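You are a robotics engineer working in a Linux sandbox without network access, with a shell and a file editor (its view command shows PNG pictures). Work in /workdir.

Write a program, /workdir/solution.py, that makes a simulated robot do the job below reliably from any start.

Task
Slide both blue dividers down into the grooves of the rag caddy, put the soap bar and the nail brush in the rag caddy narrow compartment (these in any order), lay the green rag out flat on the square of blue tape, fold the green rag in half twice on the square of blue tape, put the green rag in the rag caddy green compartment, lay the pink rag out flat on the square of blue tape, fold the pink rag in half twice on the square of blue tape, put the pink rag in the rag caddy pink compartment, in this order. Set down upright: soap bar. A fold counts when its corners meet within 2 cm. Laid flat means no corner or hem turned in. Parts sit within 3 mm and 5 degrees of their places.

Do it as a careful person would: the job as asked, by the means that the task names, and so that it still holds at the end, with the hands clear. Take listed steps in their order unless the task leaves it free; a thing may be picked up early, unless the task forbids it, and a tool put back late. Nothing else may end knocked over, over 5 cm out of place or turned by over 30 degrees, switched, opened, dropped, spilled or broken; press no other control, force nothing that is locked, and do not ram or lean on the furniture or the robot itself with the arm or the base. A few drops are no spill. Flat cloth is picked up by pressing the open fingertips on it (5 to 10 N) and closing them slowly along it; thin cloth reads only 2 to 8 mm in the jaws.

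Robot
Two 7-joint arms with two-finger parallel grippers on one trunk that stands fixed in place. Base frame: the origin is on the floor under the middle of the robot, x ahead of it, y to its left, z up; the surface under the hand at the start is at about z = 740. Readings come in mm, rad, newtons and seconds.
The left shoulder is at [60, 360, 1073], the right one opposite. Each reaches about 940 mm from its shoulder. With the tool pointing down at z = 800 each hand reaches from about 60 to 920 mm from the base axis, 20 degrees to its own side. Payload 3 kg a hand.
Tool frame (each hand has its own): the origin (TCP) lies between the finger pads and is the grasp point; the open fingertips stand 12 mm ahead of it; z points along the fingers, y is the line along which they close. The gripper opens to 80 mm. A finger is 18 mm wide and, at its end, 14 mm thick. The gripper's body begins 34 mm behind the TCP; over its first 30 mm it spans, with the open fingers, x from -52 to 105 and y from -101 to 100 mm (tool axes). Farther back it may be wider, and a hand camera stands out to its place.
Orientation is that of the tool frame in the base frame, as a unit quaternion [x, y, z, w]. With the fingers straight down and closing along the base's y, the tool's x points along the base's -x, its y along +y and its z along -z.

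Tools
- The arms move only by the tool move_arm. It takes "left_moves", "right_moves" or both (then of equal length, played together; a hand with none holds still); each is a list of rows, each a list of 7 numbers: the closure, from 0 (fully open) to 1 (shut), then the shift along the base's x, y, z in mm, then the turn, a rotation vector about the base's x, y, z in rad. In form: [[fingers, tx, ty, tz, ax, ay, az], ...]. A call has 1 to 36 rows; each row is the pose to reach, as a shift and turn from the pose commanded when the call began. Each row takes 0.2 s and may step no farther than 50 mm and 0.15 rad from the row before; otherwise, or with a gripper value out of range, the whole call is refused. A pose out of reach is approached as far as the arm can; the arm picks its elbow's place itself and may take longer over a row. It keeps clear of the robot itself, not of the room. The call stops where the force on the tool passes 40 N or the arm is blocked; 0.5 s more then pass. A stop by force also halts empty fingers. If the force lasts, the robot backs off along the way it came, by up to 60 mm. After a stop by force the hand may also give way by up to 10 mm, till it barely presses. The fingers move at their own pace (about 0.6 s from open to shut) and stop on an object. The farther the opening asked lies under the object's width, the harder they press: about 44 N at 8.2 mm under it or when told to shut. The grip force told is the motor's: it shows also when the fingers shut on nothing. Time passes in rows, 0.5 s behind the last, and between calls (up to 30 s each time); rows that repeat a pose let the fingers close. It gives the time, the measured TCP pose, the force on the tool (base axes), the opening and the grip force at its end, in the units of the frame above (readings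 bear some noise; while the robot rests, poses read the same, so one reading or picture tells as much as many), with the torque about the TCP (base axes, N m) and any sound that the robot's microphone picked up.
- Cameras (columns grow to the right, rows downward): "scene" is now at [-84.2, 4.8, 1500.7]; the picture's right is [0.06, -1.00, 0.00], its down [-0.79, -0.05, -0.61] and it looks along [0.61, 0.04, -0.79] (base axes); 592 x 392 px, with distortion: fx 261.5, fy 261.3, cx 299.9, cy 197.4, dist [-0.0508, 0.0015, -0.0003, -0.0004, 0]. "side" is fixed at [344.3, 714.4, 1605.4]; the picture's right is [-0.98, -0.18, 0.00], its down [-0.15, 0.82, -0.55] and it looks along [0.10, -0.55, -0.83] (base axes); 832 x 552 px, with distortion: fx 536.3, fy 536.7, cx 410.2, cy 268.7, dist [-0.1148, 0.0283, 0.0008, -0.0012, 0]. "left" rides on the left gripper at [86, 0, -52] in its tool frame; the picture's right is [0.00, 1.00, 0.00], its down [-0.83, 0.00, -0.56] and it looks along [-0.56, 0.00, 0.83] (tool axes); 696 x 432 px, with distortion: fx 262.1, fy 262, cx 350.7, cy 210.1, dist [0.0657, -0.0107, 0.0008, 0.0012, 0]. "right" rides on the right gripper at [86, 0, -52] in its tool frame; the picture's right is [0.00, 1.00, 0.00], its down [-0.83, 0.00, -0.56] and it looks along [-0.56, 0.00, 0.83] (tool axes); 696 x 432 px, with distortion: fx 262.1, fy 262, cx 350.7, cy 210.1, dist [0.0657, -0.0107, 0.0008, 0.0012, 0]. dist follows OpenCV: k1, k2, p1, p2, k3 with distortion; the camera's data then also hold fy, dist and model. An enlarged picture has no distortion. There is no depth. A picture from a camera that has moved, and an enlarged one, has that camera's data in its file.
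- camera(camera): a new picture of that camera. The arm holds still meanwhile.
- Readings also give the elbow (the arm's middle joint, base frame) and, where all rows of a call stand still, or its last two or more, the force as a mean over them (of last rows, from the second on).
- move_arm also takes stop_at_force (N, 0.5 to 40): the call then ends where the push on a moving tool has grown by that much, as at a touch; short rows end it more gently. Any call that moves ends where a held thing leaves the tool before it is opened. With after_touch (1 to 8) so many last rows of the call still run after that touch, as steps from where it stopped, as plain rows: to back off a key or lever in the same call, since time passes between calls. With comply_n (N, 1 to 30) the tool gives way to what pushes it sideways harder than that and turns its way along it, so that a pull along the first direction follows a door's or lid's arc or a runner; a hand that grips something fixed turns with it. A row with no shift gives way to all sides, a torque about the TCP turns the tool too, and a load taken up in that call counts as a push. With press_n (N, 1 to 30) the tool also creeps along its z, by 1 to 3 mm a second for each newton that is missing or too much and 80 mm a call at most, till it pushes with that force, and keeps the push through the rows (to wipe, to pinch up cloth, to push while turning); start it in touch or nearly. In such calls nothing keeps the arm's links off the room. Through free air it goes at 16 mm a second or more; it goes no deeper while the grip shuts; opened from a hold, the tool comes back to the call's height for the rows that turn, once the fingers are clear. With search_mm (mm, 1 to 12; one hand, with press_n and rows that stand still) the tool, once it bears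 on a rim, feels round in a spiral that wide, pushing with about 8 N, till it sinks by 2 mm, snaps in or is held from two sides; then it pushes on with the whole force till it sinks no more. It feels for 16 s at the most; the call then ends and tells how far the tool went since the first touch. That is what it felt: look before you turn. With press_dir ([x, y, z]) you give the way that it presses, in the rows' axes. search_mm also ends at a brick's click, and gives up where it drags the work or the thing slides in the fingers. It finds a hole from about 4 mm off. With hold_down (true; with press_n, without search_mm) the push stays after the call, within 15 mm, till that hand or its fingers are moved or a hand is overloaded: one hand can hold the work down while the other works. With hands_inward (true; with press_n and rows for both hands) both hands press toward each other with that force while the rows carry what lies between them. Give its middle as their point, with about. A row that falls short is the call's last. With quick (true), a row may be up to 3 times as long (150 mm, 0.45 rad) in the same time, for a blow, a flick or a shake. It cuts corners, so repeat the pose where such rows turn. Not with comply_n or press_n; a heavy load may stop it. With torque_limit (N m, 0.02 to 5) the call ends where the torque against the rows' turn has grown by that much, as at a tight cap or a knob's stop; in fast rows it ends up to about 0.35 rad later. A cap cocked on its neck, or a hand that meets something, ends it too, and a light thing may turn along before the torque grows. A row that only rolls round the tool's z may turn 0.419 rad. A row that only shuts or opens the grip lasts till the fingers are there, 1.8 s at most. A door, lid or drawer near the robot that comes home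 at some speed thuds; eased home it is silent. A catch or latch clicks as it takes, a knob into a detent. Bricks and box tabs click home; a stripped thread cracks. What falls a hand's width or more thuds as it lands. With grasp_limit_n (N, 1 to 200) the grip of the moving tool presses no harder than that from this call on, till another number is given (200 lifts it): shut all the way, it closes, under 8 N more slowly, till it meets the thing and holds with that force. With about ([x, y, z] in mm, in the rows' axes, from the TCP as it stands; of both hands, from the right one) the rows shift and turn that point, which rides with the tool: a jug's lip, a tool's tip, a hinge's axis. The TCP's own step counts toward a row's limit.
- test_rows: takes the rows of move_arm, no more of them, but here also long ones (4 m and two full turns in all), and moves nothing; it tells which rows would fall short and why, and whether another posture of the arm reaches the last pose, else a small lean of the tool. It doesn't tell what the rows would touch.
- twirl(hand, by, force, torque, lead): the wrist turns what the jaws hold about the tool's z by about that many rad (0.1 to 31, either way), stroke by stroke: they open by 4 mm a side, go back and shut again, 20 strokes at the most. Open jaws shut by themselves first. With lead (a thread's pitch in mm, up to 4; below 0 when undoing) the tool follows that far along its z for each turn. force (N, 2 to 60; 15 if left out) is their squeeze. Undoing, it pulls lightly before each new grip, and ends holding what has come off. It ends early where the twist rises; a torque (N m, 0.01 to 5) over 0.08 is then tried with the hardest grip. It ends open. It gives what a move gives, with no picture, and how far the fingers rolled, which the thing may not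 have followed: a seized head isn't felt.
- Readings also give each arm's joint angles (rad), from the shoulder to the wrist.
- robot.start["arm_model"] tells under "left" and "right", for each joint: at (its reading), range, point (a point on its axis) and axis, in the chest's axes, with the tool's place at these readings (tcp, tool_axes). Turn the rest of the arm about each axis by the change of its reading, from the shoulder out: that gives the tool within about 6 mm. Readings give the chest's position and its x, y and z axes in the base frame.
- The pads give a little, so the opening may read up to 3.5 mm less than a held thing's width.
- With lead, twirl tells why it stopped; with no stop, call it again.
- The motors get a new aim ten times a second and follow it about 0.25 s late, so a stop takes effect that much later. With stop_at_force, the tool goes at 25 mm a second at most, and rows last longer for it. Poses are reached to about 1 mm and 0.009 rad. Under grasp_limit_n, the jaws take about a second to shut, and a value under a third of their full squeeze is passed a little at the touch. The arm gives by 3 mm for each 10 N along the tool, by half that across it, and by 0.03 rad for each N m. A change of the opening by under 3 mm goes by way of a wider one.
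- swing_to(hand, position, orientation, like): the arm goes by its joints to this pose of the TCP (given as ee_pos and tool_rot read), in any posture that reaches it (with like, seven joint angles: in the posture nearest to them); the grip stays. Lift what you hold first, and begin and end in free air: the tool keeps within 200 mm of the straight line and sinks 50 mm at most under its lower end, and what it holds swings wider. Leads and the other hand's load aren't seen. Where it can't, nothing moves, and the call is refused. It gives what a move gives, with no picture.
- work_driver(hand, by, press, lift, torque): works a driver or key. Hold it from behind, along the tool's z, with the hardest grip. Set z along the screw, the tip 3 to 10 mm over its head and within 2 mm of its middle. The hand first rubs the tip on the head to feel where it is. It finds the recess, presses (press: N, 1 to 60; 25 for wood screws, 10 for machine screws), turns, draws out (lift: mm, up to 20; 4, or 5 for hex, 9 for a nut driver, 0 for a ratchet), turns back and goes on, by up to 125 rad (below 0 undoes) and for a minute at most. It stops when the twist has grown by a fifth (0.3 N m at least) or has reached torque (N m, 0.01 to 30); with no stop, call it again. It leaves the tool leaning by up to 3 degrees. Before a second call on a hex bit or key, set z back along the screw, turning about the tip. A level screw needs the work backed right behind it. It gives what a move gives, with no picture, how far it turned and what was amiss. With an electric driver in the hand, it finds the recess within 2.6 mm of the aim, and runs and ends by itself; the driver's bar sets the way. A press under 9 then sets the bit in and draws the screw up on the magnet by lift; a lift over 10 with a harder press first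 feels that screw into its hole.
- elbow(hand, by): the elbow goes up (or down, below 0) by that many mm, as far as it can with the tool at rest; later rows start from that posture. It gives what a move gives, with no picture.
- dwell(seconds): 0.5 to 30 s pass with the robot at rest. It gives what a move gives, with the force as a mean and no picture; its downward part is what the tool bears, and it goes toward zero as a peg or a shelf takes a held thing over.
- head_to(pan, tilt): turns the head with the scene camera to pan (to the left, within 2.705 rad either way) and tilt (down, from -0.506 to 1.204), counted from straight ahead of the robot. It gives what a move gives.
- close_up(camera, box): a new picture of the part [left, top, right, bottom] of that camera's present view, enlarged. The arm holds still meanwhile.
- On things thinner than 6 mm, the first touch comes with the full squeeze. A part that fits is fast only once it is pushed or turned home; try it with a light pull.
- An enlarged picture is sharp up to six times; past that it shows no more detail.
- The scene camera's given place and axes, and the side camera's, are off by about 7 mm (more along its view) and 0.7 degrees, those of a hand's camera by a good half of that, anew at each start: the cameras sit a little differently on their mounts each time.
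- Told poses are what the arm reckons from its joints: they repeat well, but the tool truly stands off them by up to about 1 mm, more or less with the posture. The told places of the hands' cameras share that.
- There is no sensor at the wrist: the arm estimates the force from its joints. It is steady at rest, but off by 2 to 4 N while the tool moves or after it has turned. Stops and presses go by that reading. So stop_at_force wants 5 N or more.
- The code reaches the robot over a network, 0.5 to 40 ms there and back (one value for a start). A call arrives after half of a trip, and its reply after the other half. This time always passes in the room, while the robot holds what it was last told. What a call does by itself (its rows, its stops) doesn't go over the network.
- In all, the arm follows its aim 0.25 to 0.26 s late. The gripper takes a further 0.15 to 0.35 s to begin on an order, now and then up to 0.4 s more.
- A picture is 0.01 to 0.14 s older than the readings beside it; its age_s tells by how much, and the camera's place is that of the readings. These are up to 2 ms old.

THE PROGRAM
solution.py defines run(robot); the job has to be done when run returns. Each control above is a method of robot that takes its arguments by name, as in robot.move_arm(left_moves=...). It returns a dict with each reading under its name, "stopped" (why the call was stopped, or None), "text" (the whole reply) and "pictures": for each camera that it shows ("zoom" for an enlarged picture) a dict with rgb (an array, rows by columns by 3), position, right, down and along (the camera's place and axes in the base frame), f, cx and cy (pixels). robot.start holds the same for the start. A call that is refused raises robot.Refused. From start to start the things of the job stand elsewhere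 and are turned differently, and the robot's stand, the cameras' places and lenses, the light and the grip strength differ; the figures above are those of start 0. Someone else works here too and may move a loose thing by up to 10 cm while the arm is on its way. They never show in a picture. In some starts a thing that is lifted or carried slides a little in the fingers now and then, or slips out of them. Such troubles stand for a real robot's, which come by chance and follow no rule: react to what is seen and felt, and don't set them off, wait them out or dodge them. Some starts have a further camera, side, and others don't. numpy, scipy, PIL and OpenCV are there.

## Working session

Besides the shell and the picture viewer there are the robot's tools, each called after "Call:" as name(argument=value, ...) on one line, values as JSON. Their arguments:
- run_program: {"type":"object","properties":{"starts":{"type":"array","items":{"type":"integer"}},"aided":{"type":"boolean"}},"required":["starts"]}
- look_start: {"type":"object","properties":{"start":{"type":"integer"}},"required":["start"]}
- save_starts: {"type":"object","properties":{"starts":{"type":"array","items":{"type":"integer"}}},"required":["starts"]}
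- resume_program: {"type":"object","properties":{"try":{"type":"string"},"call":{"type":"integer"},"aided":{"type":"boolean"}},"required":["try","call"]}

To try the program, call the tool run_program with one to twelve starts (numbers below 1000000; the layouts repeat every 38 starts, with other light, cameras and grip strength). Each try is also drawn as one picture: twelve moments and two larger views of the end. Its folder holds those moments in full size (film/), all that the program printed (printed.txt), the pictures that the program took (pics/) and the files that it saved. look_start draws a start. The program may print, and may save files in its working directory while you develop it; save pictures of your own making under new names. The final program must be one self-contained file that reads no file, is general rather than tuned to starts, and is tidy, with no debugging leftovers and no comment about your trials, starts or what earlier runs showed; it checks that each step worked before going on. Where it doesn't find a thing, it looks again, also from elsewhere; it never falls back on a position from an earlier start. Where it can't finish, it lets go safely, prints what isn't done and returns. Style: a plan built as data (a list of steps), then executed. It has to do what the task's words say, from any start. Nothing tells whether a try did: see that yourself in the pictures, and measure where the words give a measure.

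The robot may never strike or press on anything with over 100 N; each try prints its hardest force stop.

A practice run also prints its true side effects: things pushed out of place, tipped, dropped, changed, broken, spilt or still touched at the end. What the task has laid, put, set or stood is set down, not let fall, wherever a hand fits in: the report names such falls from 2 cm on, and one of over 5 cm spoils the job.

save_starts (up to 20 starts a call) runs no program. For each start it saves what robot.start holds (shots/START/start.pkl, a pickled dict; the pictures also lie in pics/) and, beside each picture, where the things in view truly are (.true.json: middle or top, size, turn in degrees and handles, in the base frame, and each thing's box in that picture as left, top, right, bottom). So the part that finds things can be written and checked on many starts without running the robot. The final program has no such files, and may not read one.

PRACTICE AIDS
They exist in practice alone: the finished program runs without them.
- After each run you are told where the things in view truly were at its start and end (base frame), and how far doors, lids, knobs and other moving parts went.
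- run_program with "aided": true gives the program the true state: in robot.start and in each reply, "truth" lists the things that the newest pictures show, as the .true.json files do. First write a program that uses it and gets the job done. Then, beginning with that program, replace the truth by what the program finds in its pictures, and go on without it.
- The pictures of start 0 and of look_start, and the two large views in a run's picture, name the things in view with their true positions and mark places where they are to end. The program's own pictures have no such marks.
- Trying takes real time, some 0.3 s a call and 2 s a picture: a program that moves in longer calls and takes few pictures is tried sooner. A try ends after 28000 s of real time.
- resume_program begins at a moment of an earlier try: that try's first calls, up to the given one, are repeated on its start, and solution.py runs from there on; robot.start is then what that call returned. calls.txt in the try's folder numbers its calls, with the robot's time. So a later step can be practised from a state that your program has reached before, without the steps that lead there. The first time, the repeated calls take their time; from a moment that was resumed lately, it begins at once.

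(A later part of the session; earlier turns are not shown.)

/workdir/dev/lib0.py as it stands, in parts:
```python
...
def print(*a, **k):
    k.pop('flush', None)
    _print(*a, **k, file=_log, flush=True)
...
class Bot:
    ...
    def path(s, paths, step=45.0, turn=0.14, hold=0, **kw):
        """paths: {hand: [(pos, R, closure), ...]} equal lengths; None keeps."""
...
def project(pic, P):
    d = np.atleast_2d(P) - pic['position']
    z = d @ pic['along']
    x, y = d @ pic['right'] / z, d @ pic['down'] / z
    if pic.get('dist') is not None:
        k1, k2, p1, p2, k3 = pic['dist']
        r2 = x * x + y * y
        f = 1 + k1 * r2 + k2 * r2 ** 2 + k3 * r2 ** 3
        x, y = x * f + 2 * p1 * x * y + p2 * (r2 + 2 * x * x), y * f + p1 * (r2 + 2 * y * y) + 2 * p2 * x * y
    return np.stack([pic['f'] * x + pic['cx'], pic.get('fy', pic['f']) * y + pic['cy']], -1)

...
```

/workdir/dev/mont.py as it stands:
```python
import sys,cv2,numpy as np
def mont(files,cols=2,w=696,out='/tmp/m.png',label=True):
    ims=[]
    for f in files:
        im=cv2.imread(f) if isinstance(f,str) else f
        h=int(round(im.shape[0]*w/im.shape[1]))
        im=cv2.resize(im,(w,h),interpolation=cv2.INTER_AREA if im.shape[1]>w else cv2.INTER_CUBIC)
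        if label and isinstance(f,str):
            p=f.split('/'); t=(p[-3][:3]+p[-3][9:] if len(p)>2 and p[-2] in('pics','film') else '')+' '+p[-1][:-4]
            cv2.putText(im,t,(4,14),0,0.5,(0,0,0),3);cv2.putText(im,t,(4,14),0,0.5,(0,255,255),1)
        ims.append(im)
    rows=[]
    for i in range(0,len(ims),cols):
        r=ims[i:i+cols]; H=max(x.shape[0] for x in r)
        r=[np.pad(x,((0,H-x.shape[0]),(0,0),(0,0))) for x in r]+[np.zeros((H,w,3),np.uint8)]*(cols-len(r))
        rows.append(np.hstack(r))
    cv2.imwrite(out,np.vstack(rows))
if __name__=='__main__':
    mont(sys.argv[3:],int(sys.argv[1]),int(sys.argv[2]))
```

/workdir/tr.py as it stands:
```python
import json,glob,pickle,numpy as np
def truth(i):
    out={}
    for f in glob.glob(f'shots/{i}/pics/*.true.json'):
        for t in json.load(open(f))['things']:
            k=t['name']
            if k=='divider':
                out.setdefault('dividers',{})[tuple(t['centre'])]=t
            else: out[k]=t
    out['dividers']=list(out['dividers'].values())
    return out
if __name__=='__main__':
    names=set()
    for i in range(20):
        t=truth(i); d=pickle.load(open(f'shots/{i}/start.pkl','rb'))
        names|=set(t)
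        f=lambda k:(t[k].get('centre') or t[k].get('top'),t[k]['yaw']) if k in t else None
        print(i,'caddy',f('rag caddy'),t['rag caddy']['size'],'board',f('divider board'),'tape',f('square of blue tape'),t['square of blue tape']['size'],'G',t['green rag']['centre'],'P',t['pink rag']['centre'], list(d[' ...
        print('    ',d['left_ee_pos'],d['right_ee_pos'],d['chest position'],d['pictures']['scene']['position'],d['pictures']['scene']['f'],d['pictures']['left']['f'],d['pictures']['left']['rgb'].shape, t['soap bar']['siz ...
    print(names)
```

```bash
cd /workdir; ls runs/004_start7; tail -n 30 runs/004*7/log.txt | cut -c1-200;  grep -h corners runs/004*{12,13,6}/log.txt
```

```text
calls.txt
film
film.png
log.txt
pics
printed.txt
solution.py
[3.5s real 3 dt 2.7] over | l p[500.0, 299.7, 1049.8] F[1.7, 1.0, 0.5] w79.9 g0.0 | r p[332.2, -300.4, 860.0] F[-5.4, 1.0, 1.8] w50.0 g0.0 
[5.2s real 5 dt 2.2] low | l p[499.9, 299.4, 1050.0] F[2.1, 1.0, -1.6] w79.9 g0.0 | r p[332.3, -299.5, 755.1] F[-6.2, 1.6, 0.7] w50.0 g0.1 
[6.5s real 9 dt 4.1] shut | r p[332.5, -299.6, 755.3] F[-5.3, 1.0, 1.0] w1.9 g22.0 
[12.6s real 24 dt 14.9] lift | l p[520.0, 199.9, 999.9] F[3.0, 0.7, -0.4] w79.9 g0.2 | r p[520.4, -40.1, 1249.3] F[-1.8, 0.2, -0.2] w1.9 g21.9 
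[0.478, 0.267, -0.607, 2.381, 1.552, 1.756, -2.609] [214.1, 334.0, 1359.7]
    green rag corners [[512, -33, 964], [581, -76, 1005], [519, -37, 1160], [578, -35, 1111]] sides [91, 171, 77, 161] open 0.14 top 1258.0
[14.3s real 30 dt 4.2] at tip | l p[511.5, -32.7, 978.5] F[4.5, 1.1, -0.8] w79.9 g0.1 | r p[520.2, -39.6, 1249.2] F[-0.2, -1.1, -1.0] w1.9 g21.9 
    green rag corners [[516, -38, 964], [584, -70, 1004], [522, -38, 1160], [578, -29, 1111]] sides [85, 171, 75, 160] open 0.14 top 1258.0
[15.8s real 34 dt 3.1] shut | l p[511.9, -32.7, 978.5] F[3.1, 1.2, -0.4] w1.9 g21.7 | r p[520.3, -40.0, 1249.2] F[0.5, 0.3, 1.0] w1.9 g21.7 
    green rag corners [[511, -29, 968], [583, -70, 1004], [523, -39, 1160], [578, -29, 1111]] sides [90, 170, 74, 158] open 0.13 top 1258.0
[19.1s real 45 dt 9.7] let go | l p[511.9, -32.8, 978.5] F[3.5, 0.2, 0.4] w1.9 g21.6 | r p[519.0, -300.2, 1200.6] F[-0.4, 0.5, 0.6] w79.9 g0.2 
[25.0s real 61 dt 15.7] hang | l p[520.3, 40.7, 1269.7] F[4.2, 0.5, 0.1] w1.9 g21.6 | r p[521.3, -199.8, 980.2] F[3.4, -1.0, -1.2] w79.9 g0.1 
[-0.433, 0.286, 0.332, 2.372, 1.429, 1.539, -2.632] [220.1, -404.1, 1353.9]
    green rag corners [[520, 50, 1273], [544, 59, 1045], [542, 14, 928], [473, -42, 1047]] sides [229, 125, 149, 248] open 0.09 top 1283.0
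    green rag corners [[514, 48, 1274], [519, 71, 1046], [549, 41, 927], [535, -54, 1047]] sides [229, 126, 154, 250] open 0.1 top 1284.0
    green rag corners [[510, 44, 1274], [499, 63, 1045], [541, 58, 926], [595, -14, 1046]] sides [230, 126, 150, 250] open 0.1 top 1283.0
    green rag corners [[510, 38, 1273], [493, 54, 1043], [535, 66, 925], [610, 26, 1045]] sides [231, 126, 147, 249] open 0.1 top 1283.0
    green rag corners [[514, 33, 1274], [489, 39, 1044], [518, 71, 926], [605, 69, 1045]] sides [231, 126, 147, 249] open 0.1 top 1283.0
    green rag corners [[479, -50, 950], [584, -59, 999], [513, -25, 1165], [596, -55, 1096]] sides [116, 184, 112, 187] open 0.13 top 1249.0
    green rag corners [[489, -66, 948], [578, -52, 998], [512, -31, 1164], [593, -48, 1094]] sides [103, 180, 108, 180] open 0.12 top 1249.0
    green rag corners [[480, -75, 951], [582, -43, 998], [509, -31, 1164], [594, -45, 1094]] sides [117, 182, 111, 185] open 0.12 top 1249.0
    green rag corners [[510, 50, 1251], [530, 75, 1003], [519, -31, 901], [495, 95, 1037]] sides [250, 148, 187, 219] open 0.13 top 1260.0
    green rag corners [[507, 41, 1251], [492, 57, 1003], [574, 1, 899], [455, 42, 1036]] sides [249, 144, 186, 221] open 0.12 top 1260.0
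    green rag corners [[509, 33, 1252], [488, 31, 1003], [587, 51, 900], [472, -7, 1036]] sides [250, 144, 187, 223] open 0.12 top 1260.0
    green rag corners [[514, 28, 1253], [503, 11, 1002], [566, 91, 899], [513, -29, 1036]] sides [252, 145, 190, 224] open 0.12 top 1260.0
    green rag corners [[522, 27, 1253], [522, 9, 1002], [528, 109, 899], [554, -20, 1036]] sides [252, 144, 190, 224] open 0.13 top 1259.0
    green rag corners [[567, -10, 948], [538, -30, 989], [512, -34, 1167], [507, -99, 1100]] sides [54, 180, 93, 186] open 0.13 top 1249.0
    green rag corners [[571, -9, 949], [538, -34, 989], [513, -33, 1167], [504, -102, 1102]] sides [58, 180, 95, 191] open 0.14 top 1249.0
    green rag corners [[569, -35, 950], [556, -39, 990], [514, -30, 1167], [498, -95, 1102]] sides [42, 182, 93, 178] open 0.13 top 1249.0
    green rag corners [[530, 51, 1246], [549, 79, 1078], [489, -19, 938], [510, 27, 1023]] sides [171, 181, 99, 225] open 0.14 top 1278.0
    green rag corners [[522, 54, 1247], [532, 88, 1077], [527, -24, 935], [517, 21, 1022]] sides [174, 181, 98, 227] open 0.13 top 1277.0
    green rag corners [[513, 53, 1246], [499, 89, 1076], [566, -3, 932], [527, 23, 1020]] sides [174, 184, 100, 228] open 0.13 top 1276.0
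    green rag corners [[507, 42, 1244], [484, 72, 1075], [579, 29, 930], [532, 32, 1019]] sides [173, 179, 101, 227] open 0.13 top 1276.0
    green rag corners [[508, 35, 1245], [474, 54, 1076], [574, 62, 931], [533, 39, 1020]] sides [173, 176, 101, 226] open 0.13 top 1277.0
    green rag corners [[459, -11, 975], [515, -31, 1007], [542, -53, 1183], [485, 0, 1160]] sides [68, 179, 81, 187] open 0.1 top 1257.0
    green rag corners [[459, -6, 975], [512, -33, 1007], [543, -56, 1184], [485, -1, 1160]] sides [68, 181, 83, 187] open 0.1 top 1257.0
    green rag corners [[459, -4, 977], [502, -27, 1006], [543, -53, 1183], [485, 0, 1160]] sides [57, 184, 82, 185] open 0.1 top 1257.0
    green rag corners [[520, 52, 1278], [507, 62, 1068], [542, 67, 940], [461, -1, 1049]] sides [211, 133, 152, 242] open 0.11 top 1289.0
    green rag corners [[514, 49, 1278], [495, 44, 1067], [511, 66, 938], [502, -39, 1050]] sides [212, 132, 154, 245] open 0.1 top 1289.0
    green rag corners [[510, 44, 1277], [498, 29, 1066], [500, 56, 938], [550, -34, 1049]] sides [212, 131, 151, 244] open 0.1 top 1289.0
    green rag corners [[510, 37, 1278], [509, 17, 1067], [496, 41, 938], [588, -4, 1050]] sides [212, 132, 152, 244] open 0.1 top 1290.0
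    green rag corners [[513, 33, 1277], [523, 14, 1067], [502, 27, 938], [600, 40, 1050]] sides [211, 131, 149, 243] open 0.1 top 1289.0
```

```bash
cd /workdir/runs; python3 - <<'E'
import sys,glob,cv2
sys.path.insert(0,'../dev')
from mont import mont
ims=[]
for s in (12,13,7,6):
    for f in sorted(glob.glob(f'004_start{s}/pics/*_right.png'))[1:]:
        ims.append(cv2.imread(f)[:,230:470])
    for f in sorted(glob.glob(f'004_start{s}/pics/*_zoom.png'))[::2]:
        im=cv2.imread(f); w=im.shape[1]; ims.append(im[:,w//2-110:w//2+110])
mont(ims,8,220)
E
```

```text
(no output)
```

View /tmp/m.png

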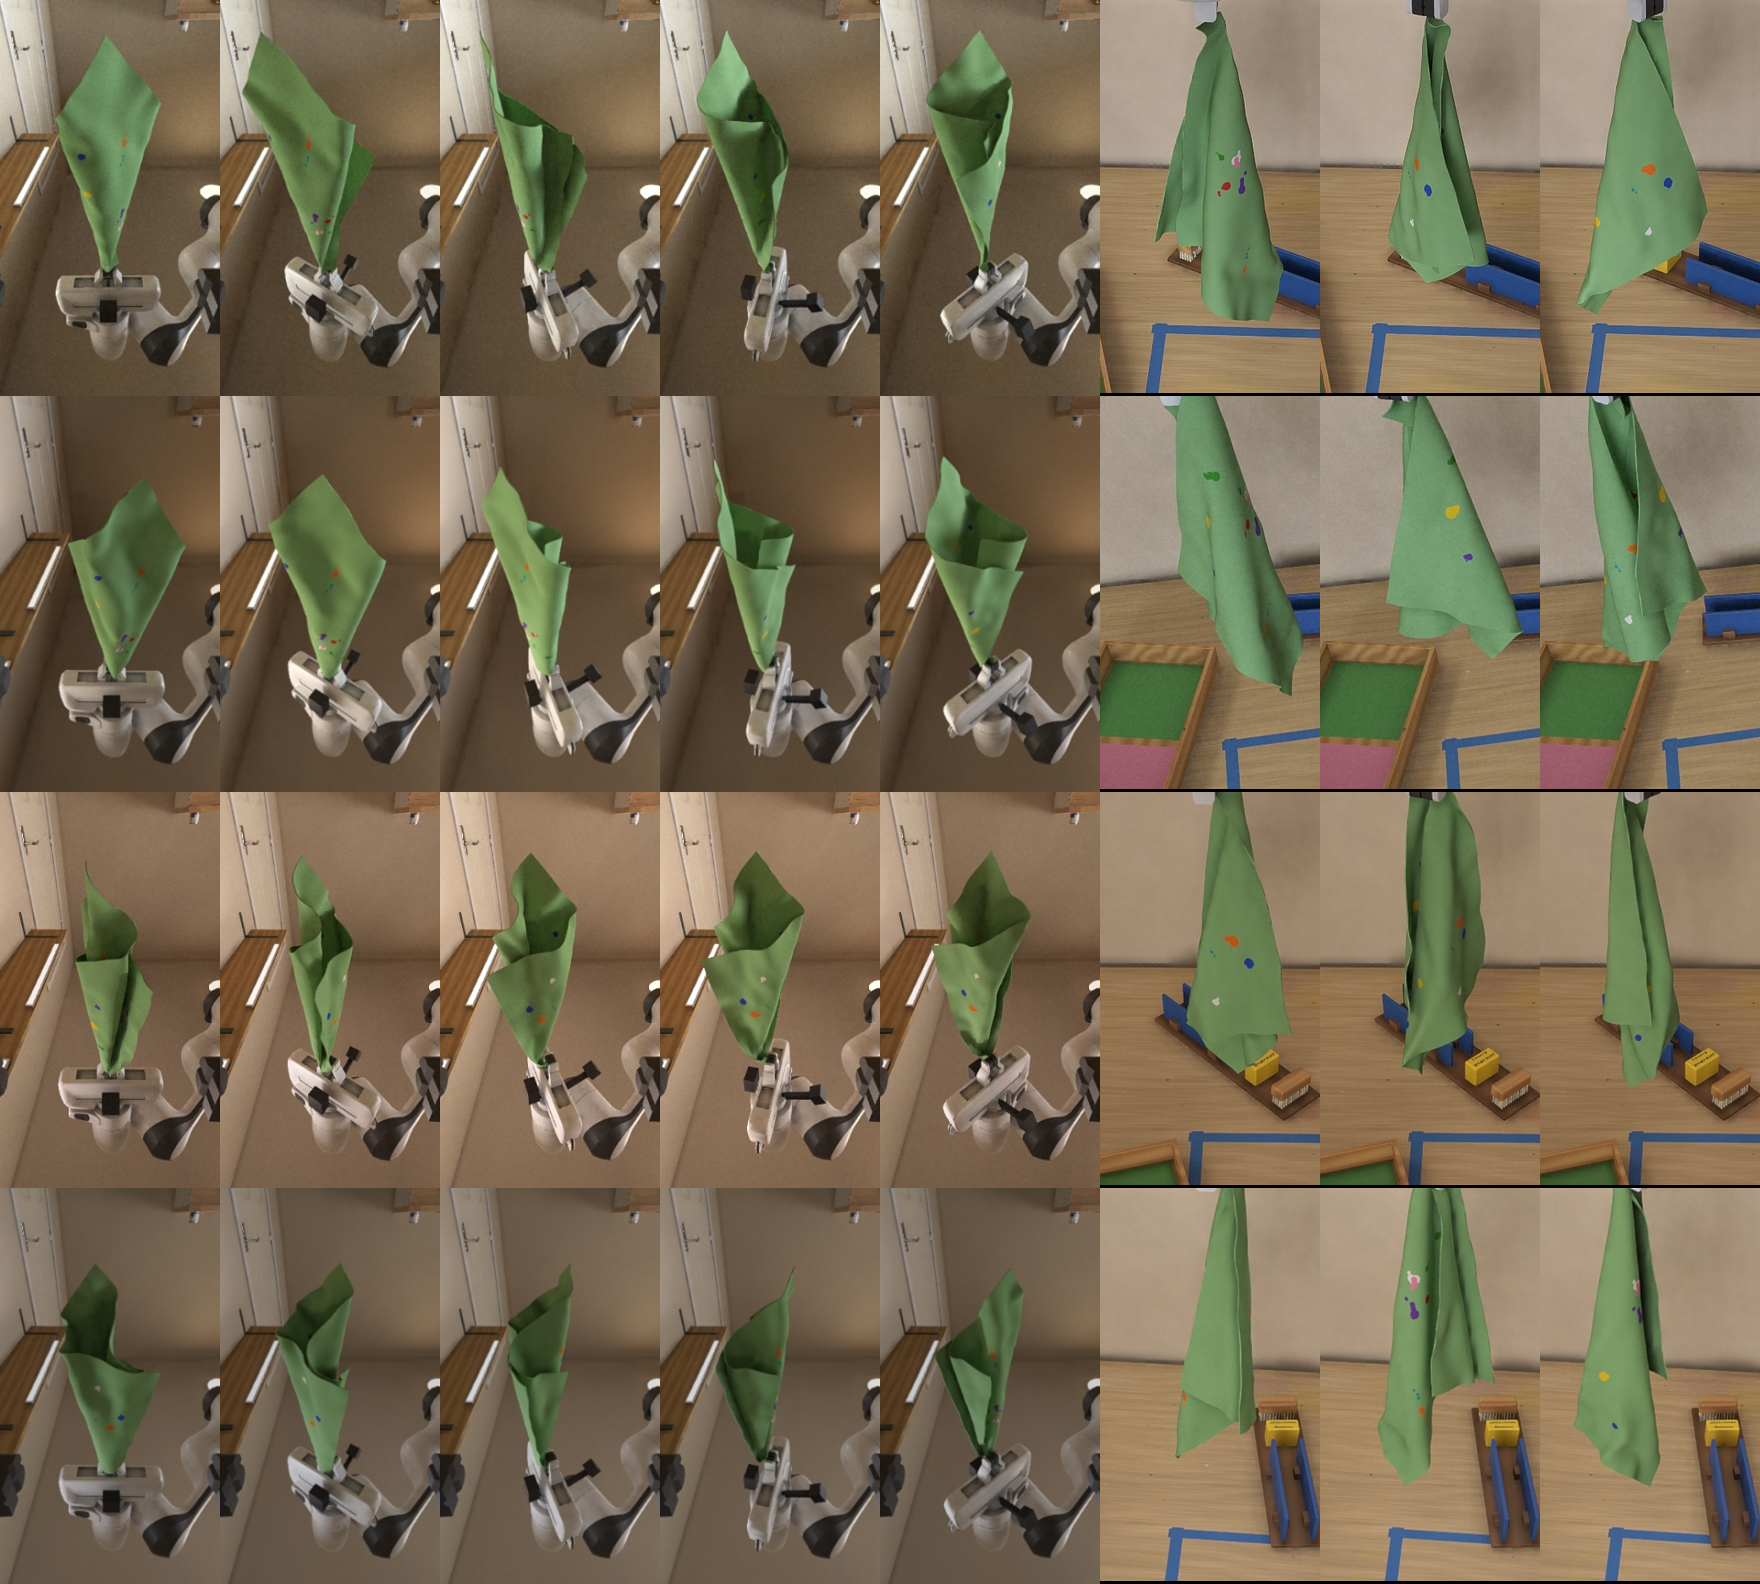

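```bash
cd /workdir
cat > dev/col.py <<'E'
import sys,pickle,numpy as np,cv2
sys.path.insert(0,'/workdir')
from tr import truth
import matplotlib
E
python3 -c "import matplotlib" ; python3 -c "import sklearn"; python3 -c "import skimage"; python3 -c "import numba"; python3 --version
cat > dev/col.py <<'E'
import sys,pickle,numpy as np,cv2,math
sys.path.insert(0,'/workdir')
from tr import truth
def project(pic, P):
    d = np.atleast_2d(P) - pic['position']
    z = d @ pic['along']
    x, y = d @ pic['right'] / z, d @ pic['down'] / z
    k1, k2, p1, p2, k3 = pic['dist']
    r2 = x * x + y * y
    f = 1 + k1 * r2 + k2 * r2 ** 2 + k3 * r2 ** 3
    x, y = x * f + 2 * p1 * x * y + p2 * (r2 + 2 * x * x), y * f + p1 * (r2 + 2 * y * y) + 2 * p2 * x * y
    return np.stack([pic['f'] * x + pic['cx'], pic.get('fy', pic['f']) * y + pic['cy']], -1)
canvas=np.full((900,1000,3),255,np.uint8)
def put(a,b,col,r=3):
    cv2.circle(canvas,(int(600+a*400),int(700-b*300)),r,col,-1)
for v in np.arange(-1.5,1.01,0.25):
    cv2.line(canvas,(int(600+v*400),0),(int(600+v*400),900),(220,220,220)); cv2.putText(canvas,f'{v:.2f}',(int(600+v*400),890),0,0.4,(0,0,0))
for v in np.arange(-0.5,2.3,0.25):
    cv2.line(canvas,(0,int(700-v*300)),(1000,int(700-v*300)),(220,220,220)); cv2.putText(canvas,f'{v:.2f}',(0,int(700-v*300)),0,0.4,(0,0,0))
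for i in range(20):
    t=truth(i); d=pickle.load(open(f'shots/{i}/start.pkl','rb'))
    for cam in ('scene','left','right'):
        p=d['pictures'][cam]; im=p['rgb'].astype(float); H,W=im.shape[:2]
        L=np.log(im+4); A=np.dstack([L[...,0]-L[...,1],L[...,2]-L[...,1]])
        T=t['square of blue tape']['top']
        g=np.stack(np.meshgrid(np.arange(-150,450,20)+T[0],np.arange(-400,700,20)+T[1],[740]),-1).reshape(-1,3)
        uv=project(p,g); ok=(uv[:,0]>0)&(uv[:,0]<W-1)&(uv[:,1]>0)&(uv[:,1]<H-1)&((g-p['position'])@p['along']>50); uv=uv[ok].round().astype(int)
        ref=np.median(A[uv[:,1],uv[:,0]],0)
        if cam=='scene': print(i,ref.round(2),np.median(im[uv[:,1],uv[:,0]],0),end='; ')
        def samp(P,col,r=3):
            u,v=project(p,np.array(P,float))[0].round().astype(int)
            if 2<u<W-3 and 2<v<H-3:
                a=np.median(A[v-1:v+2,u-1:u+2].reshape(-1,2),0)-ref; put(*a,col,r)
        for k,col in (('green rag',(0,255,0)),('pink rag',(255,0,255)),('soap bar',(0,200,255)),('nail brush',(0,100,200))):
            if k in t:
                for o in ((0,0,10),)+(((25,0,10),(0,25,10),(-25,0,10),(0,-25,10)) if 'rag' in k else ()): samp(np.array(t[k]['centre'])+o,col,2)
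        samp(t['rag caddy green compartment']['top'],(0,100,0),4); samp(t['rag caddy pink compartment']['top'],(100,0,130),4); samp(t['rag caddy narrow compartment']['top'],(0,0,0),4)
        for dv in t['dividers']: samp(dv['centre'],(255,0,0))
        for o in ((175,0),(-175,0),(0,175),(0,-175)): samp(np.array(T)+[*o,0],(255,200,0))
        for k in range(0,len(uv),60): put(*(A[uv[k,1],uv[k,0]]-ref),(130,130,130),1)
cv2.imwrite('/tmp/m.png',canvas)
E
python3 dev/col.py
```

```text
Python 3.13.15
0 [ 0.14 -0.27] [187. 160. 124.]; 1 [ 0.2  -0.34] [161. 130.  93.]; 2 [ 0.16 -0.35] [161. 135.  96.]; 3 [ 0.18 -0.35] [169. 138.  99.]; 4 [ 0.12 -0.31] [177. 153. 113.]; 5 [ 0.18 -0.32] [173. 142. 105.]; 6 [ 0.19 -0.29] [177. 145. 110.]; 7 [ 0.22 -0.35] [165. 131.  92.]; 8 [ 0.12 -0.3 ] [181. 158. 120.]; 9 [ 0.12 -0.27] [155.  135.5 105. ]; 10 [ 0.17 -0.33] [175. 144. 106.]; 11 [ 0.19 -0.29] [172. 139. 106.]; 12 [ 0.17 -0.27] [171.  141.5 110.5]; 13 [ 0.16 -0.28] [166. 140. 107.]; 14 [ 0.13 -0.32] [159. 138. 101.]; 15 [ 0.2  -0.35] [185.  149.  106.5]; 16 [ 0.18 -0.3 ] [157. 129.  96.]; 17 [ 0.16 -0.31] [179. 148. 111.]; 18 [ 0.13 -0.27] [164. 142. 111.]; 19 [ 0.18 -0.36] [173. 142. 101.]; Traceback (most recent call last):
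  File "<string>", line 1, in <module>
    import matplotlib
ModuleNotFoundError: No module named 'matplotlib'
Traceback (most recent call last):
  File "<string>", line 1, in <module>
    import sklearn
ModuleNotFoundError: No module named 'sklearn'
Traceback (most recent call last):
  File "<string>", line 1, in <module>
    import skimage
ModuleNotFoundError: No module named 'skimage'
Traceback (most recent call last):
  File "<string>", line 1, in <module>
    import numba
ModuleNotFoundError: No module named 'numba'
```

View /tmp/m.png

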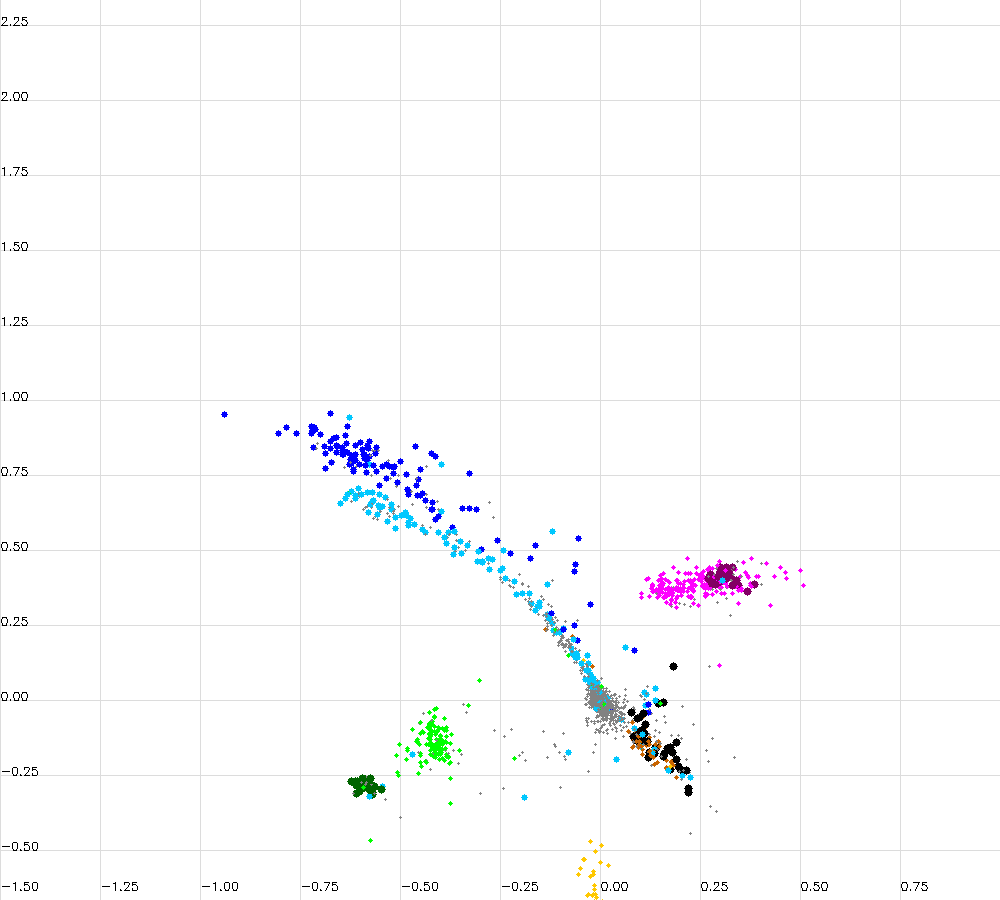

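```bash
cd /workdir; cat > dev/ik.py <<'E'
import pickle,numpy as np,math
from scipy.spatial.transform import Rotation as Rot
from scipy.optimize import least_squares
d=pickle.load(open('/workdir/shots/0/start.pkl','rb'))
M=d['arm_model']; CH=np.array(d['chest position'])
def rod(a,t):
    K=np.array([[0,-a[2],a[1]],[a[2],0,-a[0]],[-a[1],a[0],0]]); return np.eye(3)+math.sin(t)*K+(1-math.cos(t))*K@K
def fk(h,q,full=False):
    m=M[h]; R=np.eye(3); t=np.zeros(3); P=[];A=[]
    for i in range(7):
        a=np.array(m['axis'][i]); a/=np.linalg.norm(a); p=np.array(m['point'][i])
        P.append(R@p+t+CH); A.append(R@a)
        Ri=rod(a,q[i]-m['at'][i]); t=R@(p-Ri@p)+t; R=R@Ri
    out=(R@np.array(m['tcp'])+t+CH, R@np.array(m['tool_axes']).T)
    return out+(np.array(P),np.array(A)) if full else out
def ik(h,p,R,q0=None,n=80):
    lo,hi=np.array(M[h]['range']).T
    q=np.array(M[h]['at'] if q0 is None else q0,float)
    for it in range(n):
        pp,RR,P,A=fk(h,q,True)
        e=np.r_[(p-pp)/300,Rot.from_matrix(R@RR.T).as_rotvec()]
        if np.abs(e).max()<1e-3: break
        J=np.vstack([np.cross(A,pp-P).T/300,A.T])
        for _ in range(3):
            dq=J.T@np.linalg.solve(J@J.T+1e-3*np.eye(6),e)
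            bad=((q<=lo+1e-6)&(dq<0))|((q>=hi-1e-6)&(dq>0))
            if not bad.any(): break
            J[:,bad]=0
        q=np.clip(q+dq*min(1,0.3/np.abs(dq).max()),lo,hi)
    return q,np.linalg.norm(p-pp),np.linalg.norm(e[3:])
if __name__=='__main__':
    D=np.diag([-1.,1,-1])
    for z in (752,800,900,1050,1150,1250):
        ok=[]
        for r in range(140,900,10):
            p=np.array([60+r*0.94,-360+r*0.342,z]); q,e,a=ik('right',p,D)
            if e<1 and a<0.01: ok.append(r)
        print(z,min(ok),max(ok))
    for r in (200,220,240,260,280,300):
        q,e,a=ik('right',np.array([60+r*0.94,-360+r*0.342,752]),D); print(r,q.round(2),round(e,1),round(a,3))
    for tilt in (0,10,20,30,45):
        R=Rot.from_rotvec([0,-math.radians(tilt),0]).as_matrix()@D
        ok=[r for r in range(700,1000,5) if ik('right',np.array([60+r,-360,780]),R)[1]<1]
        print('tilt',tilt,max(ok))
E
python3 dev/ik.py
```

```text
752 140 790
800 240 800
900 260 800
1050 160 780
1150 140 750
1250 140 690
200 [-1.4  -0.47  2.33  2.97  2.01  0.37 -1.05] 0.0 0.0
220 [-1.71 -0.39  2.53  2.91  1.96  0.24 -1.11] 0.1 0.0
240 [-0.1   0.38  0.65  3.04  0.85 -0.31 -0.32] 0.1 0.0
260 [ 0.17  0.31  0.3   3.04  0.44 -0.21  0.02] 0.1 0.0
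280 [ 0.35  0.3  -0.01  3.   -0.02 -0.16  0.36] 0.0 0.0
300 [ 0.35  0.3  -0.01  2.95 -0.02 -0.11  0.37] 0.2 0.001
tilt 0 800
tilt 10 835
tilt 20 860
tilt 30 880
tilt 45 895
```

```bash
cd /workdir; python3 - <<'E'
import cv2,numpy as np,glob
def ch(im):
    L=np.log(im[...,::-1].astype(float)+4); return np.dstack([L[...,0]-L[...,1],L[...,2]-L[...,1]])
for f in sorted(glob.glob('runs/002_start0/pics/*.png'))+sorted(glob.glob('runs/003_start7/pics/*.png')):
    im=cv2.GaussianBlur(cv2.imread(f),(0,0),1.5); A=ch(im).reshape(-1,2); ref=np.array([0.16,-0.31])
    for r in (0.15,0.1,0.06,0.05,0.05,0.04):
        m=np.linalg.norm(A-ref,axis=1)<r; ref=A[m].mean(0)
    print(f[5:],ref.round(3),m.mean().round(2),im.reshape(-1,3)[m].mean(0).round())
E
```

```text
002_start0/pics/000_left.png [ 0.126 -0.277] 0.44 [115. 152. 173.]
002_start0/pics/000_right.png [ 0.153 -0.3  ] 0.32 [120. 163. 191.]
002_start0/pics/000_scene.png [ 0.135 -0.264] 0.14 [126. 166. 190.]
002_start0/pics/000_side.png [ 0.112 -0.259] 0.29 [135. 176. 198.]
002_start0/pics/002_left.png [ 0.122 -0.267] 0.51 [122. 160. 182.]
002_start0/pics/003_zoom.png [ 0.125 -0.266] 0.26 [135. 178. 202.]
002_start0/pics/005_left.png [ 0.123 -0.271] 0.13 [126. 167. 189.]
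002_start0/pics/008_left.png [ 0.127 -0.28 ] 0.47 [111. 148. 169.]
002_start0/pics/012_right.png [ 0.158 -0.324] 0.24 [101. 141. 166.]
002_start0/pics/017_right.png [ 0.15  -0.336] 0.38 [ 84. 118. 138.]
002_start0/pics/019_scene.png [ 0.137 -0.265] 0.14 [125. 164. 188.]
002_start0/pics/020_right.png [ 0.147 -0.287] 0.25 [137. 184. 213.]
002_start0/pics/023_side.png [ 0.111 -0.259] 0.26 [136. 178. 199.]
003_start7/pics/000_left.png [ 0.215 -0.364] 0.52 [ 71. 104. 130.]
003_start7/pics/000_right.png [ 0.243 -0.348] 0.31 [ 85. 122. 157.]
003_start7/pics/000_scene.png [ 0.224 -0.347] 0.18 [ 94. 135. 170.]
003_start7/pics/000_side.png [ 0.192 -0.325] 0.16 [ 98. 138. 167.]
003_start7/pics/002_right.png [ 0.244 -0.349] 0.29 [ 86. 123. 159.]
003_start7/pics/008_right.png [ 0.241 -0.344] 0.46 [ 82. 117. 150.]
003_start7/pics/010_scene.png [ 0.225 -0.346] 0.17 [ 95. 135. 170.]
003_start7/pics/011_zoom.png [ 0.189 -0.238] 0.27 [ 86. 111. 134.]
003_start7/pics/012_right.png [ 0.203 -0.239] 0.27 [ 94. 120. 148.]
003_start7/pics/014_zoom.png [ 0.19  -0.239] 0.28 [ 86. 110. 134.]
003_start7/pics/018_scene.png [ 0.228 -0.351] 0.18 [ 93. 133. 169.]
003_start7/pics/019_zoom.png [ 0.227 -0.353] 0.4 [ 85. 123. 155.]
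003_start7/pics/020_right.png [ 0.247 -0.353] 0.36 [ 85. 122. 157.]
```

```bash
cd /workdir/dev; cat > p1_base.py <<'E'
import math

import cv2
import numpy as np
from scipy import ndimage, optimize
from scipy.spatial.transform import Rotation

# Lengths are in mm, angles in rad, places in the base frame.
HANDS = ("left", "right")
SIGN = {"left": 1.0, "right": -1.0}
SHOULDER = {"left": np.array([60.0, 360.0]), "right": np.array([60.0, -360.0])}
REACH = (250.0, 785.0)
TIP = 12.0
DOWN = np.diag([-1.0, 1.0, -1.0])


class Trouble(Exception):
    """A step cannot be finished."""


def vec(*values):
    return np.array(values, float)


def at(xy, z):
    return vec(xy[0], xy[1], z)


def norm(v):
    return float(np.linalg.norm(v))


def unit(v):
    return np.asarray(v, float) / max(norm(v), 1e-9)


def heading(angle):
    return vec(math.cos(angle), math.sin(angle))


def bearing(v):
    return math.atan2(v[1], v[0])


def left_of(v):
    return vec(-v[1], v[0])


def wrap(angle, period=2 * math.pi):
    return (angle + period / 2) % period - period / 2


def turn(rotvec):
    return Rotation.from_rotvec(rotvec).as_matrix()


def rotvec_of(matrix):
    return Rotation.from_matrix(matrix).as_rotvec()


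def down(yaw=0.0, pitch=0.0):
    """Fingers down, closing across the heading yaw; pitch leans the tips toward the hand's camera."""
    return turn([0, 0, yaw]) @ turn([0, pitch, 0]) @ DOWN


def to_world(pose, points):
    """Points of a thing's own frame in the base frame; its pose is (x, y, yaw)."""
    points = np.array(points, float)
    c, s = math.cos(pose[2]), math.sin(pose[2])
    points[..., :2] = points[..., :2] @ np.array([[c, s], [-s, c]]) + pose[:2]
    return points


def to_own(pose, points):
    points = np.array(points, float)
    c, s = math.cos(pose[2]), math.sin(pose[2])
    points[..., :2] = (points[..., :2] - pose[:2]) @ np.array([[c, -s], [s, c]])
    return points


def rectangle(half_x, half_y, centre=(0.0, 0.0)):
    return np.array([[-1, -1], [1, -1], [1, 1], [-1, 1]]) * vec(half_x, half_y) + centre


# ---------------------------------------------------------------- pictures


class View:
    """A picture with its camera's geometry, corrected by fix (a turn and a shift in the camera's axes)."""

    def __init__(self, picture, camera, fix, wood=None):
        self.camera = camera
        self.rgb = np.asarray(picture["rgb"], np.float32)
        self.size = vec(self.rgb.shape[1], self.rgb.shape[0])
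        self.told_place = np.array(picture["position"], float)
        u, _, vt = np.linalg.svd(np.array([picture["right"], picture["down"], picture["along"]], float))
        self.told_axes = u @ vt
        self.focal = vec(picture["f"], picture.get("fy") or picture["f"])
        self.centre = vec(picture["cx"], picture["cy"])
        self.dist = np.zeros(5) if picture.get("dist") is None else np.array(picture["dist"], float)
        self.wood = wood
        self.correct(fix)

    def correct(self, fix):
        self.axes = turn(fix[:3]) @ self.told_axes
        self.place = self.told_place + fix[3:] @ self.told_axes

    def project(self, points):
        local = (np.asarray(points, float) - self.place) @ self.axes.T
        depth = np.maximum(local[..., 2], 1.0)
        x, y = local[..., 0] / depth, local[..., 1] / depth
        k1, k2, p1, p2, k3 = self.dist
        r2 = np.minimum(x * x + y * y, 3.5)
        gain = 1 + r2 * (k1 + r2 * (k2 + r2 * k3))
        u = x * gain + 2 * p1 * x * y + p2 * (r2 + 2 * x * x)
        v = y * gain + 2 * p2 * x * y + p1 * (r2 + 2 * y * y)
        return np.stack([u, v], -1) * self.focal + self.centre

    def rays(self, pixels):
        pixels = np.asarray(pixels, float)
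        flat = ((pixels - self.centre) / self.focal).reshape(-1, 1, 2)
        criteria = (cv2.TERM_CRITERIA_COUNT, 20, 0)
        flat = cv2.undistortPointsIter(flat, np.eye(3), self.dist, None, None, criteria).reshape(-1, 2)
        return (np.c_[flat, np.ones(len(flat))] @ self.axes).reshape(*pixels.shape[:-1], 3)

    def on_level(self, pixels, z):
        rays = self.rays(pixels)
        return self.place + rays * ((z - self.place[2]) / rays[..., 2])[..., None]

    def inside(self, pixels, margin=1.0):
        return np.all((pixels >= margin) & (pixels <= self.size - 1 - margin), axis=-1)

    def sample(self, pixels):
        maps = np.asarray(pixels, np.float32)
        return cv2.remap(self.rgb, maps[..., 0], maps[..., 1], cv2.INTER_LINEAR, borderMode=cv2.BORDER_REPLICATE)

    def tint(self, rgb):
        """Red and blue against green, on a log scale on which the table's wood is at zero."""
        log = np.log(rgb + 4.0)
        return np.stack([log[..., 0] - log[..., 1], log[..., 2] - log[..., 1]], -1) - self.wood


def has_colour(tint, name):
    red, blue = tint[..., 0], tint[..., 1]
    if name == "green":
        return (red < -0.2) & (blue < 0.02 - 0.35 * (red + 0.2)) & (blue > -0.6)
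    if name == "pink":
        return (red > 0.02) & (blue > 0.19) & (blue < 0.62)
    if name == "blue":
        return (red < -0.28) & (blue > 0.42)
    if name == "yellow":
        return (blue < -0.42) & (red < 0.16) & (red > -0.2)
    raise ValueError(name)


class TopView:
    """A picture redrawn as a map of the level z; rows run along x and columns along y."""

    def __init__(self, view, low, high, z, step):
        self.low, self.step = np.array(low, float), step
        xs, ys = np.arange(low[0], high[0], step), np.arange(low[1], high[1], step)
        self.grid = np.stack(np.meshgrid(xs, ys, indexing="ij"), -1)
        pixels = view.project(np.dstack([self.grid, np.full(self.grid.shape[:2], z)]))
        self.seen = view.inside(pixels)
        self.rgb = view.sample(pixels)
        self.tint = view.tint(cv2.GaussianBlur(self.rgb, (0, 0), 0.8))

    def mask(self, colour):
        return has_colour(self.tint, colour) & self.seen

    def world(self, cells):
        return self.low + np.asarray(cells, float) * self.step

    def cells(self, points):
        return (np.asarray(points, float)[..., :2] - self.low) / self.step

    def lookup(self, layer, points):
        cells = np.rint(self.cells(points)).astype(int)
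        valid = np.all((cells >= 0) & (cells < layer.shape[:2]), axis=-1)
        cells = np.clip(cells, 0, np.array(layer.shape[:2]) - 1)
        return layer[cells[..., 0], cells[..., 1]] * valid

    def filled(self, polygon):
        layer = np.zeros(self.seen.shape, np.uint8)
        cv2.fillPoly(layer, [np.rint(self.cells(polygon)[:, ::-1]).astype(np.int32)], 1)
        return layer > 0


def wood_tint(view, table_z):
    """The commonest tint on the table top, which takes out a camera's colour cast."""
    view.wood = np.zeros(2)
    top = TopView(view, (280, -450), (900, 600), table_z, 4.0)
    tints = top.tint[top.seen]
    tints = tints[(tints[:, 0] > 0.0) & (tints[:, 0] < 0.4) & (tints[:, 1] < -0.12) & (tints[:, 1] > -0.55)]
    if len(tints) < 200:
        return vec(0.17, -0.31)
    wood = np.median(tints, axis=0)
    for radius in (0.1, 0.07, 0.05, 0.04):
        wood = np.median(tints[np.linalg.norm(tints - wood, axis=1) < radius], axis=0)
    return wood
E
cat > off.py <<'E'
import sys,json,glob,pickle,os,time
sys.path.insert(0,'/workdir'); sys.path.insert(0,'/workdir/dev')
import numpy as np,cv2
from tr import truth
from mont import mont
def loadpic(f):
    p=json.load(open(f[:-4]+'.json')); p['rgb']=cv2.imread(f)[...,::-1].copy(); return p
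def start(i): return pickle.load(open(f'/workdir/shots/{i}/start.pkl','rb'))
def topimg(top): return np.ascontiguousarray(np.clip(top.rgb*top.seen[...,None],0,255).astype(np.uint8)[::-1,::-1,::-1])
def toppx(top,P):
    c=top.cells(P); return np.stack([top.seen.shape[1]-1-c[...,1],top.seen.shape[0]-1-c[...,0]],-1)
E
python3 - <<'E'
from off import *
from p1_base import *
ims=[]
for i in (0,12):
    d=start(i); t=truth(i); T=vec(*t['square of blue tape']['top'])
    v=View(d['pictures']['scene'],'scene',np.zeros(6)); v.wood=wood_tint(v,740); print(v.wood)
    top=TopView(v,T[:2]+(-350,-800),T[:2]+(700,1100),740,2.0); im=topimg(top)
    for x in range(-300,701,100):
        a=toppx(top,np.array([T[:2]+(x,-800),T[:2]+(x,1100)])).astype(int); cv2.line(im,tuple(a[0]),tuple(a[1]),(0,0,0)); cv2.putText(im,str(x),(0,a[0][1]),0,0.4,(0,0,255))
    for y in range(-800,1101,100):
        a=toppx(top,np.array([T[:2]+(-350,y),T[:2]+(700,y)])).astype(int); cv2.line(im,tuple(a[0]),tuple(a[1]),(0,0,0)); cv2.putText(im,str(y),(a[0][0],12),0,0.4,(0,0,255))
    ims.append(im)
mont(ims,2,950)
E
```

```text
Traceback (most recent call last):
  File "<stdin>", line 5, in <module>
  File "/workdir/tr.py", line 10, in truth
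    out['dividers']=list(out['dividers'].values())
                         ~~~^^^^^^^^^^^^
KeyError: 'dividers'
```

View /tmp/m.png

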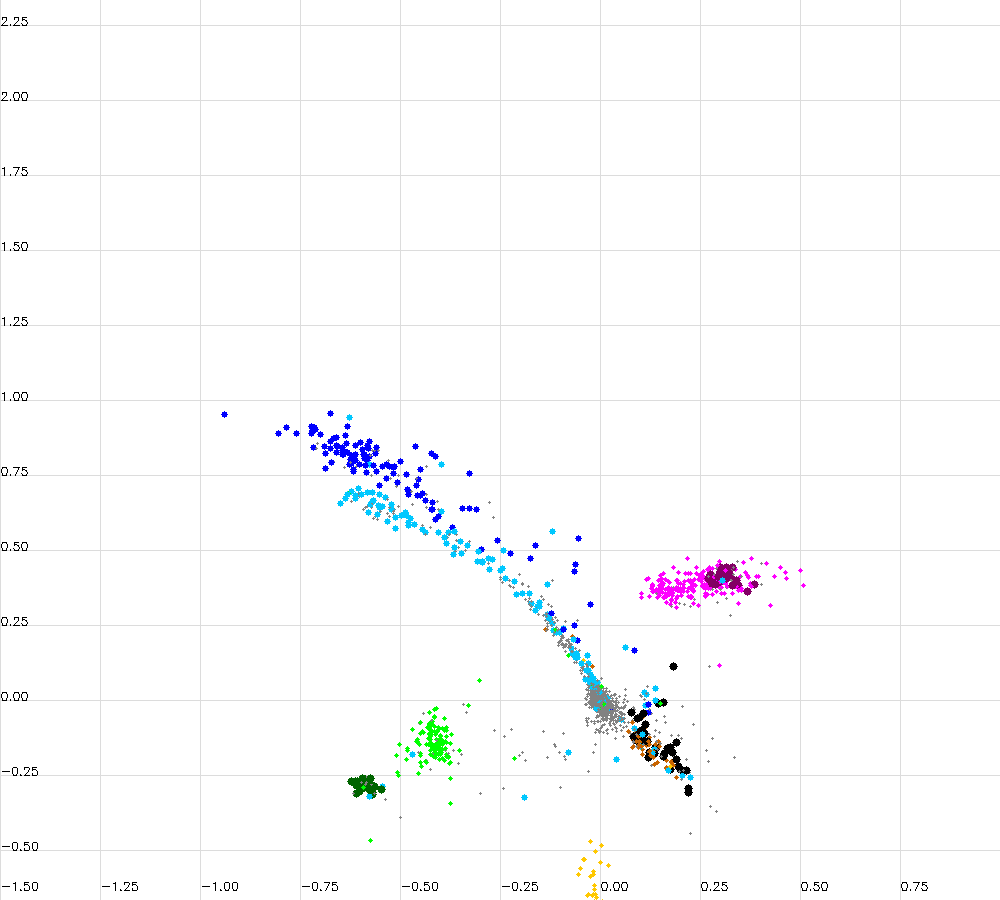

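```bash
cd /workdir/dev; sed -i "s#glob.glob(f'shots#glob.glob(f'/workdir/shots#" ../tr.py; rm /tmp/m.png; python3 - <<'E'
from off import *
from p1_base import *
ims=[]
for i in (0,12):
    d=start(i); t=truth(i); T=vec(*t['square of blue tape']['top'])
    v=View(d['pictures']['scene'],'scene',np.zeros(6)); v.wood=wood_tint(v,740); print(v.wood)
    top=TopView(v,T[:2]+(-350,-800),T[:2]+(700,1100),740,2.0); im=topimg(top)
    for x in range(-300,701,100):
        a=toppx(top,np.array([T[:2]+(x,-800),T[:2]+(x,1100)])).astype(int); cv2.line(im,tuple(a[0]),tuple(a[1]),(0,0,0)); cv2.putText(im,str(x),(0,a[0][1]),0,0.4,(0,0,255))
    for y in range(-800,1101,100):
        a=toppx(top,np.array([T[:2]+(-350,y),T[:2]+(700,y)])).astype(int); cv2.line(im,tuple(a[0]),tuple(a[1]),(0,0,0)); cv2.putText(im,str(y),(a[0][0],12),0,0.4,(0,0,255))
    ims.append(im)
mont(ims,2,950)
E
```

```text
[ 0.13701057 -0.27260876]
[ 0.16580963 -0.26945448]
```

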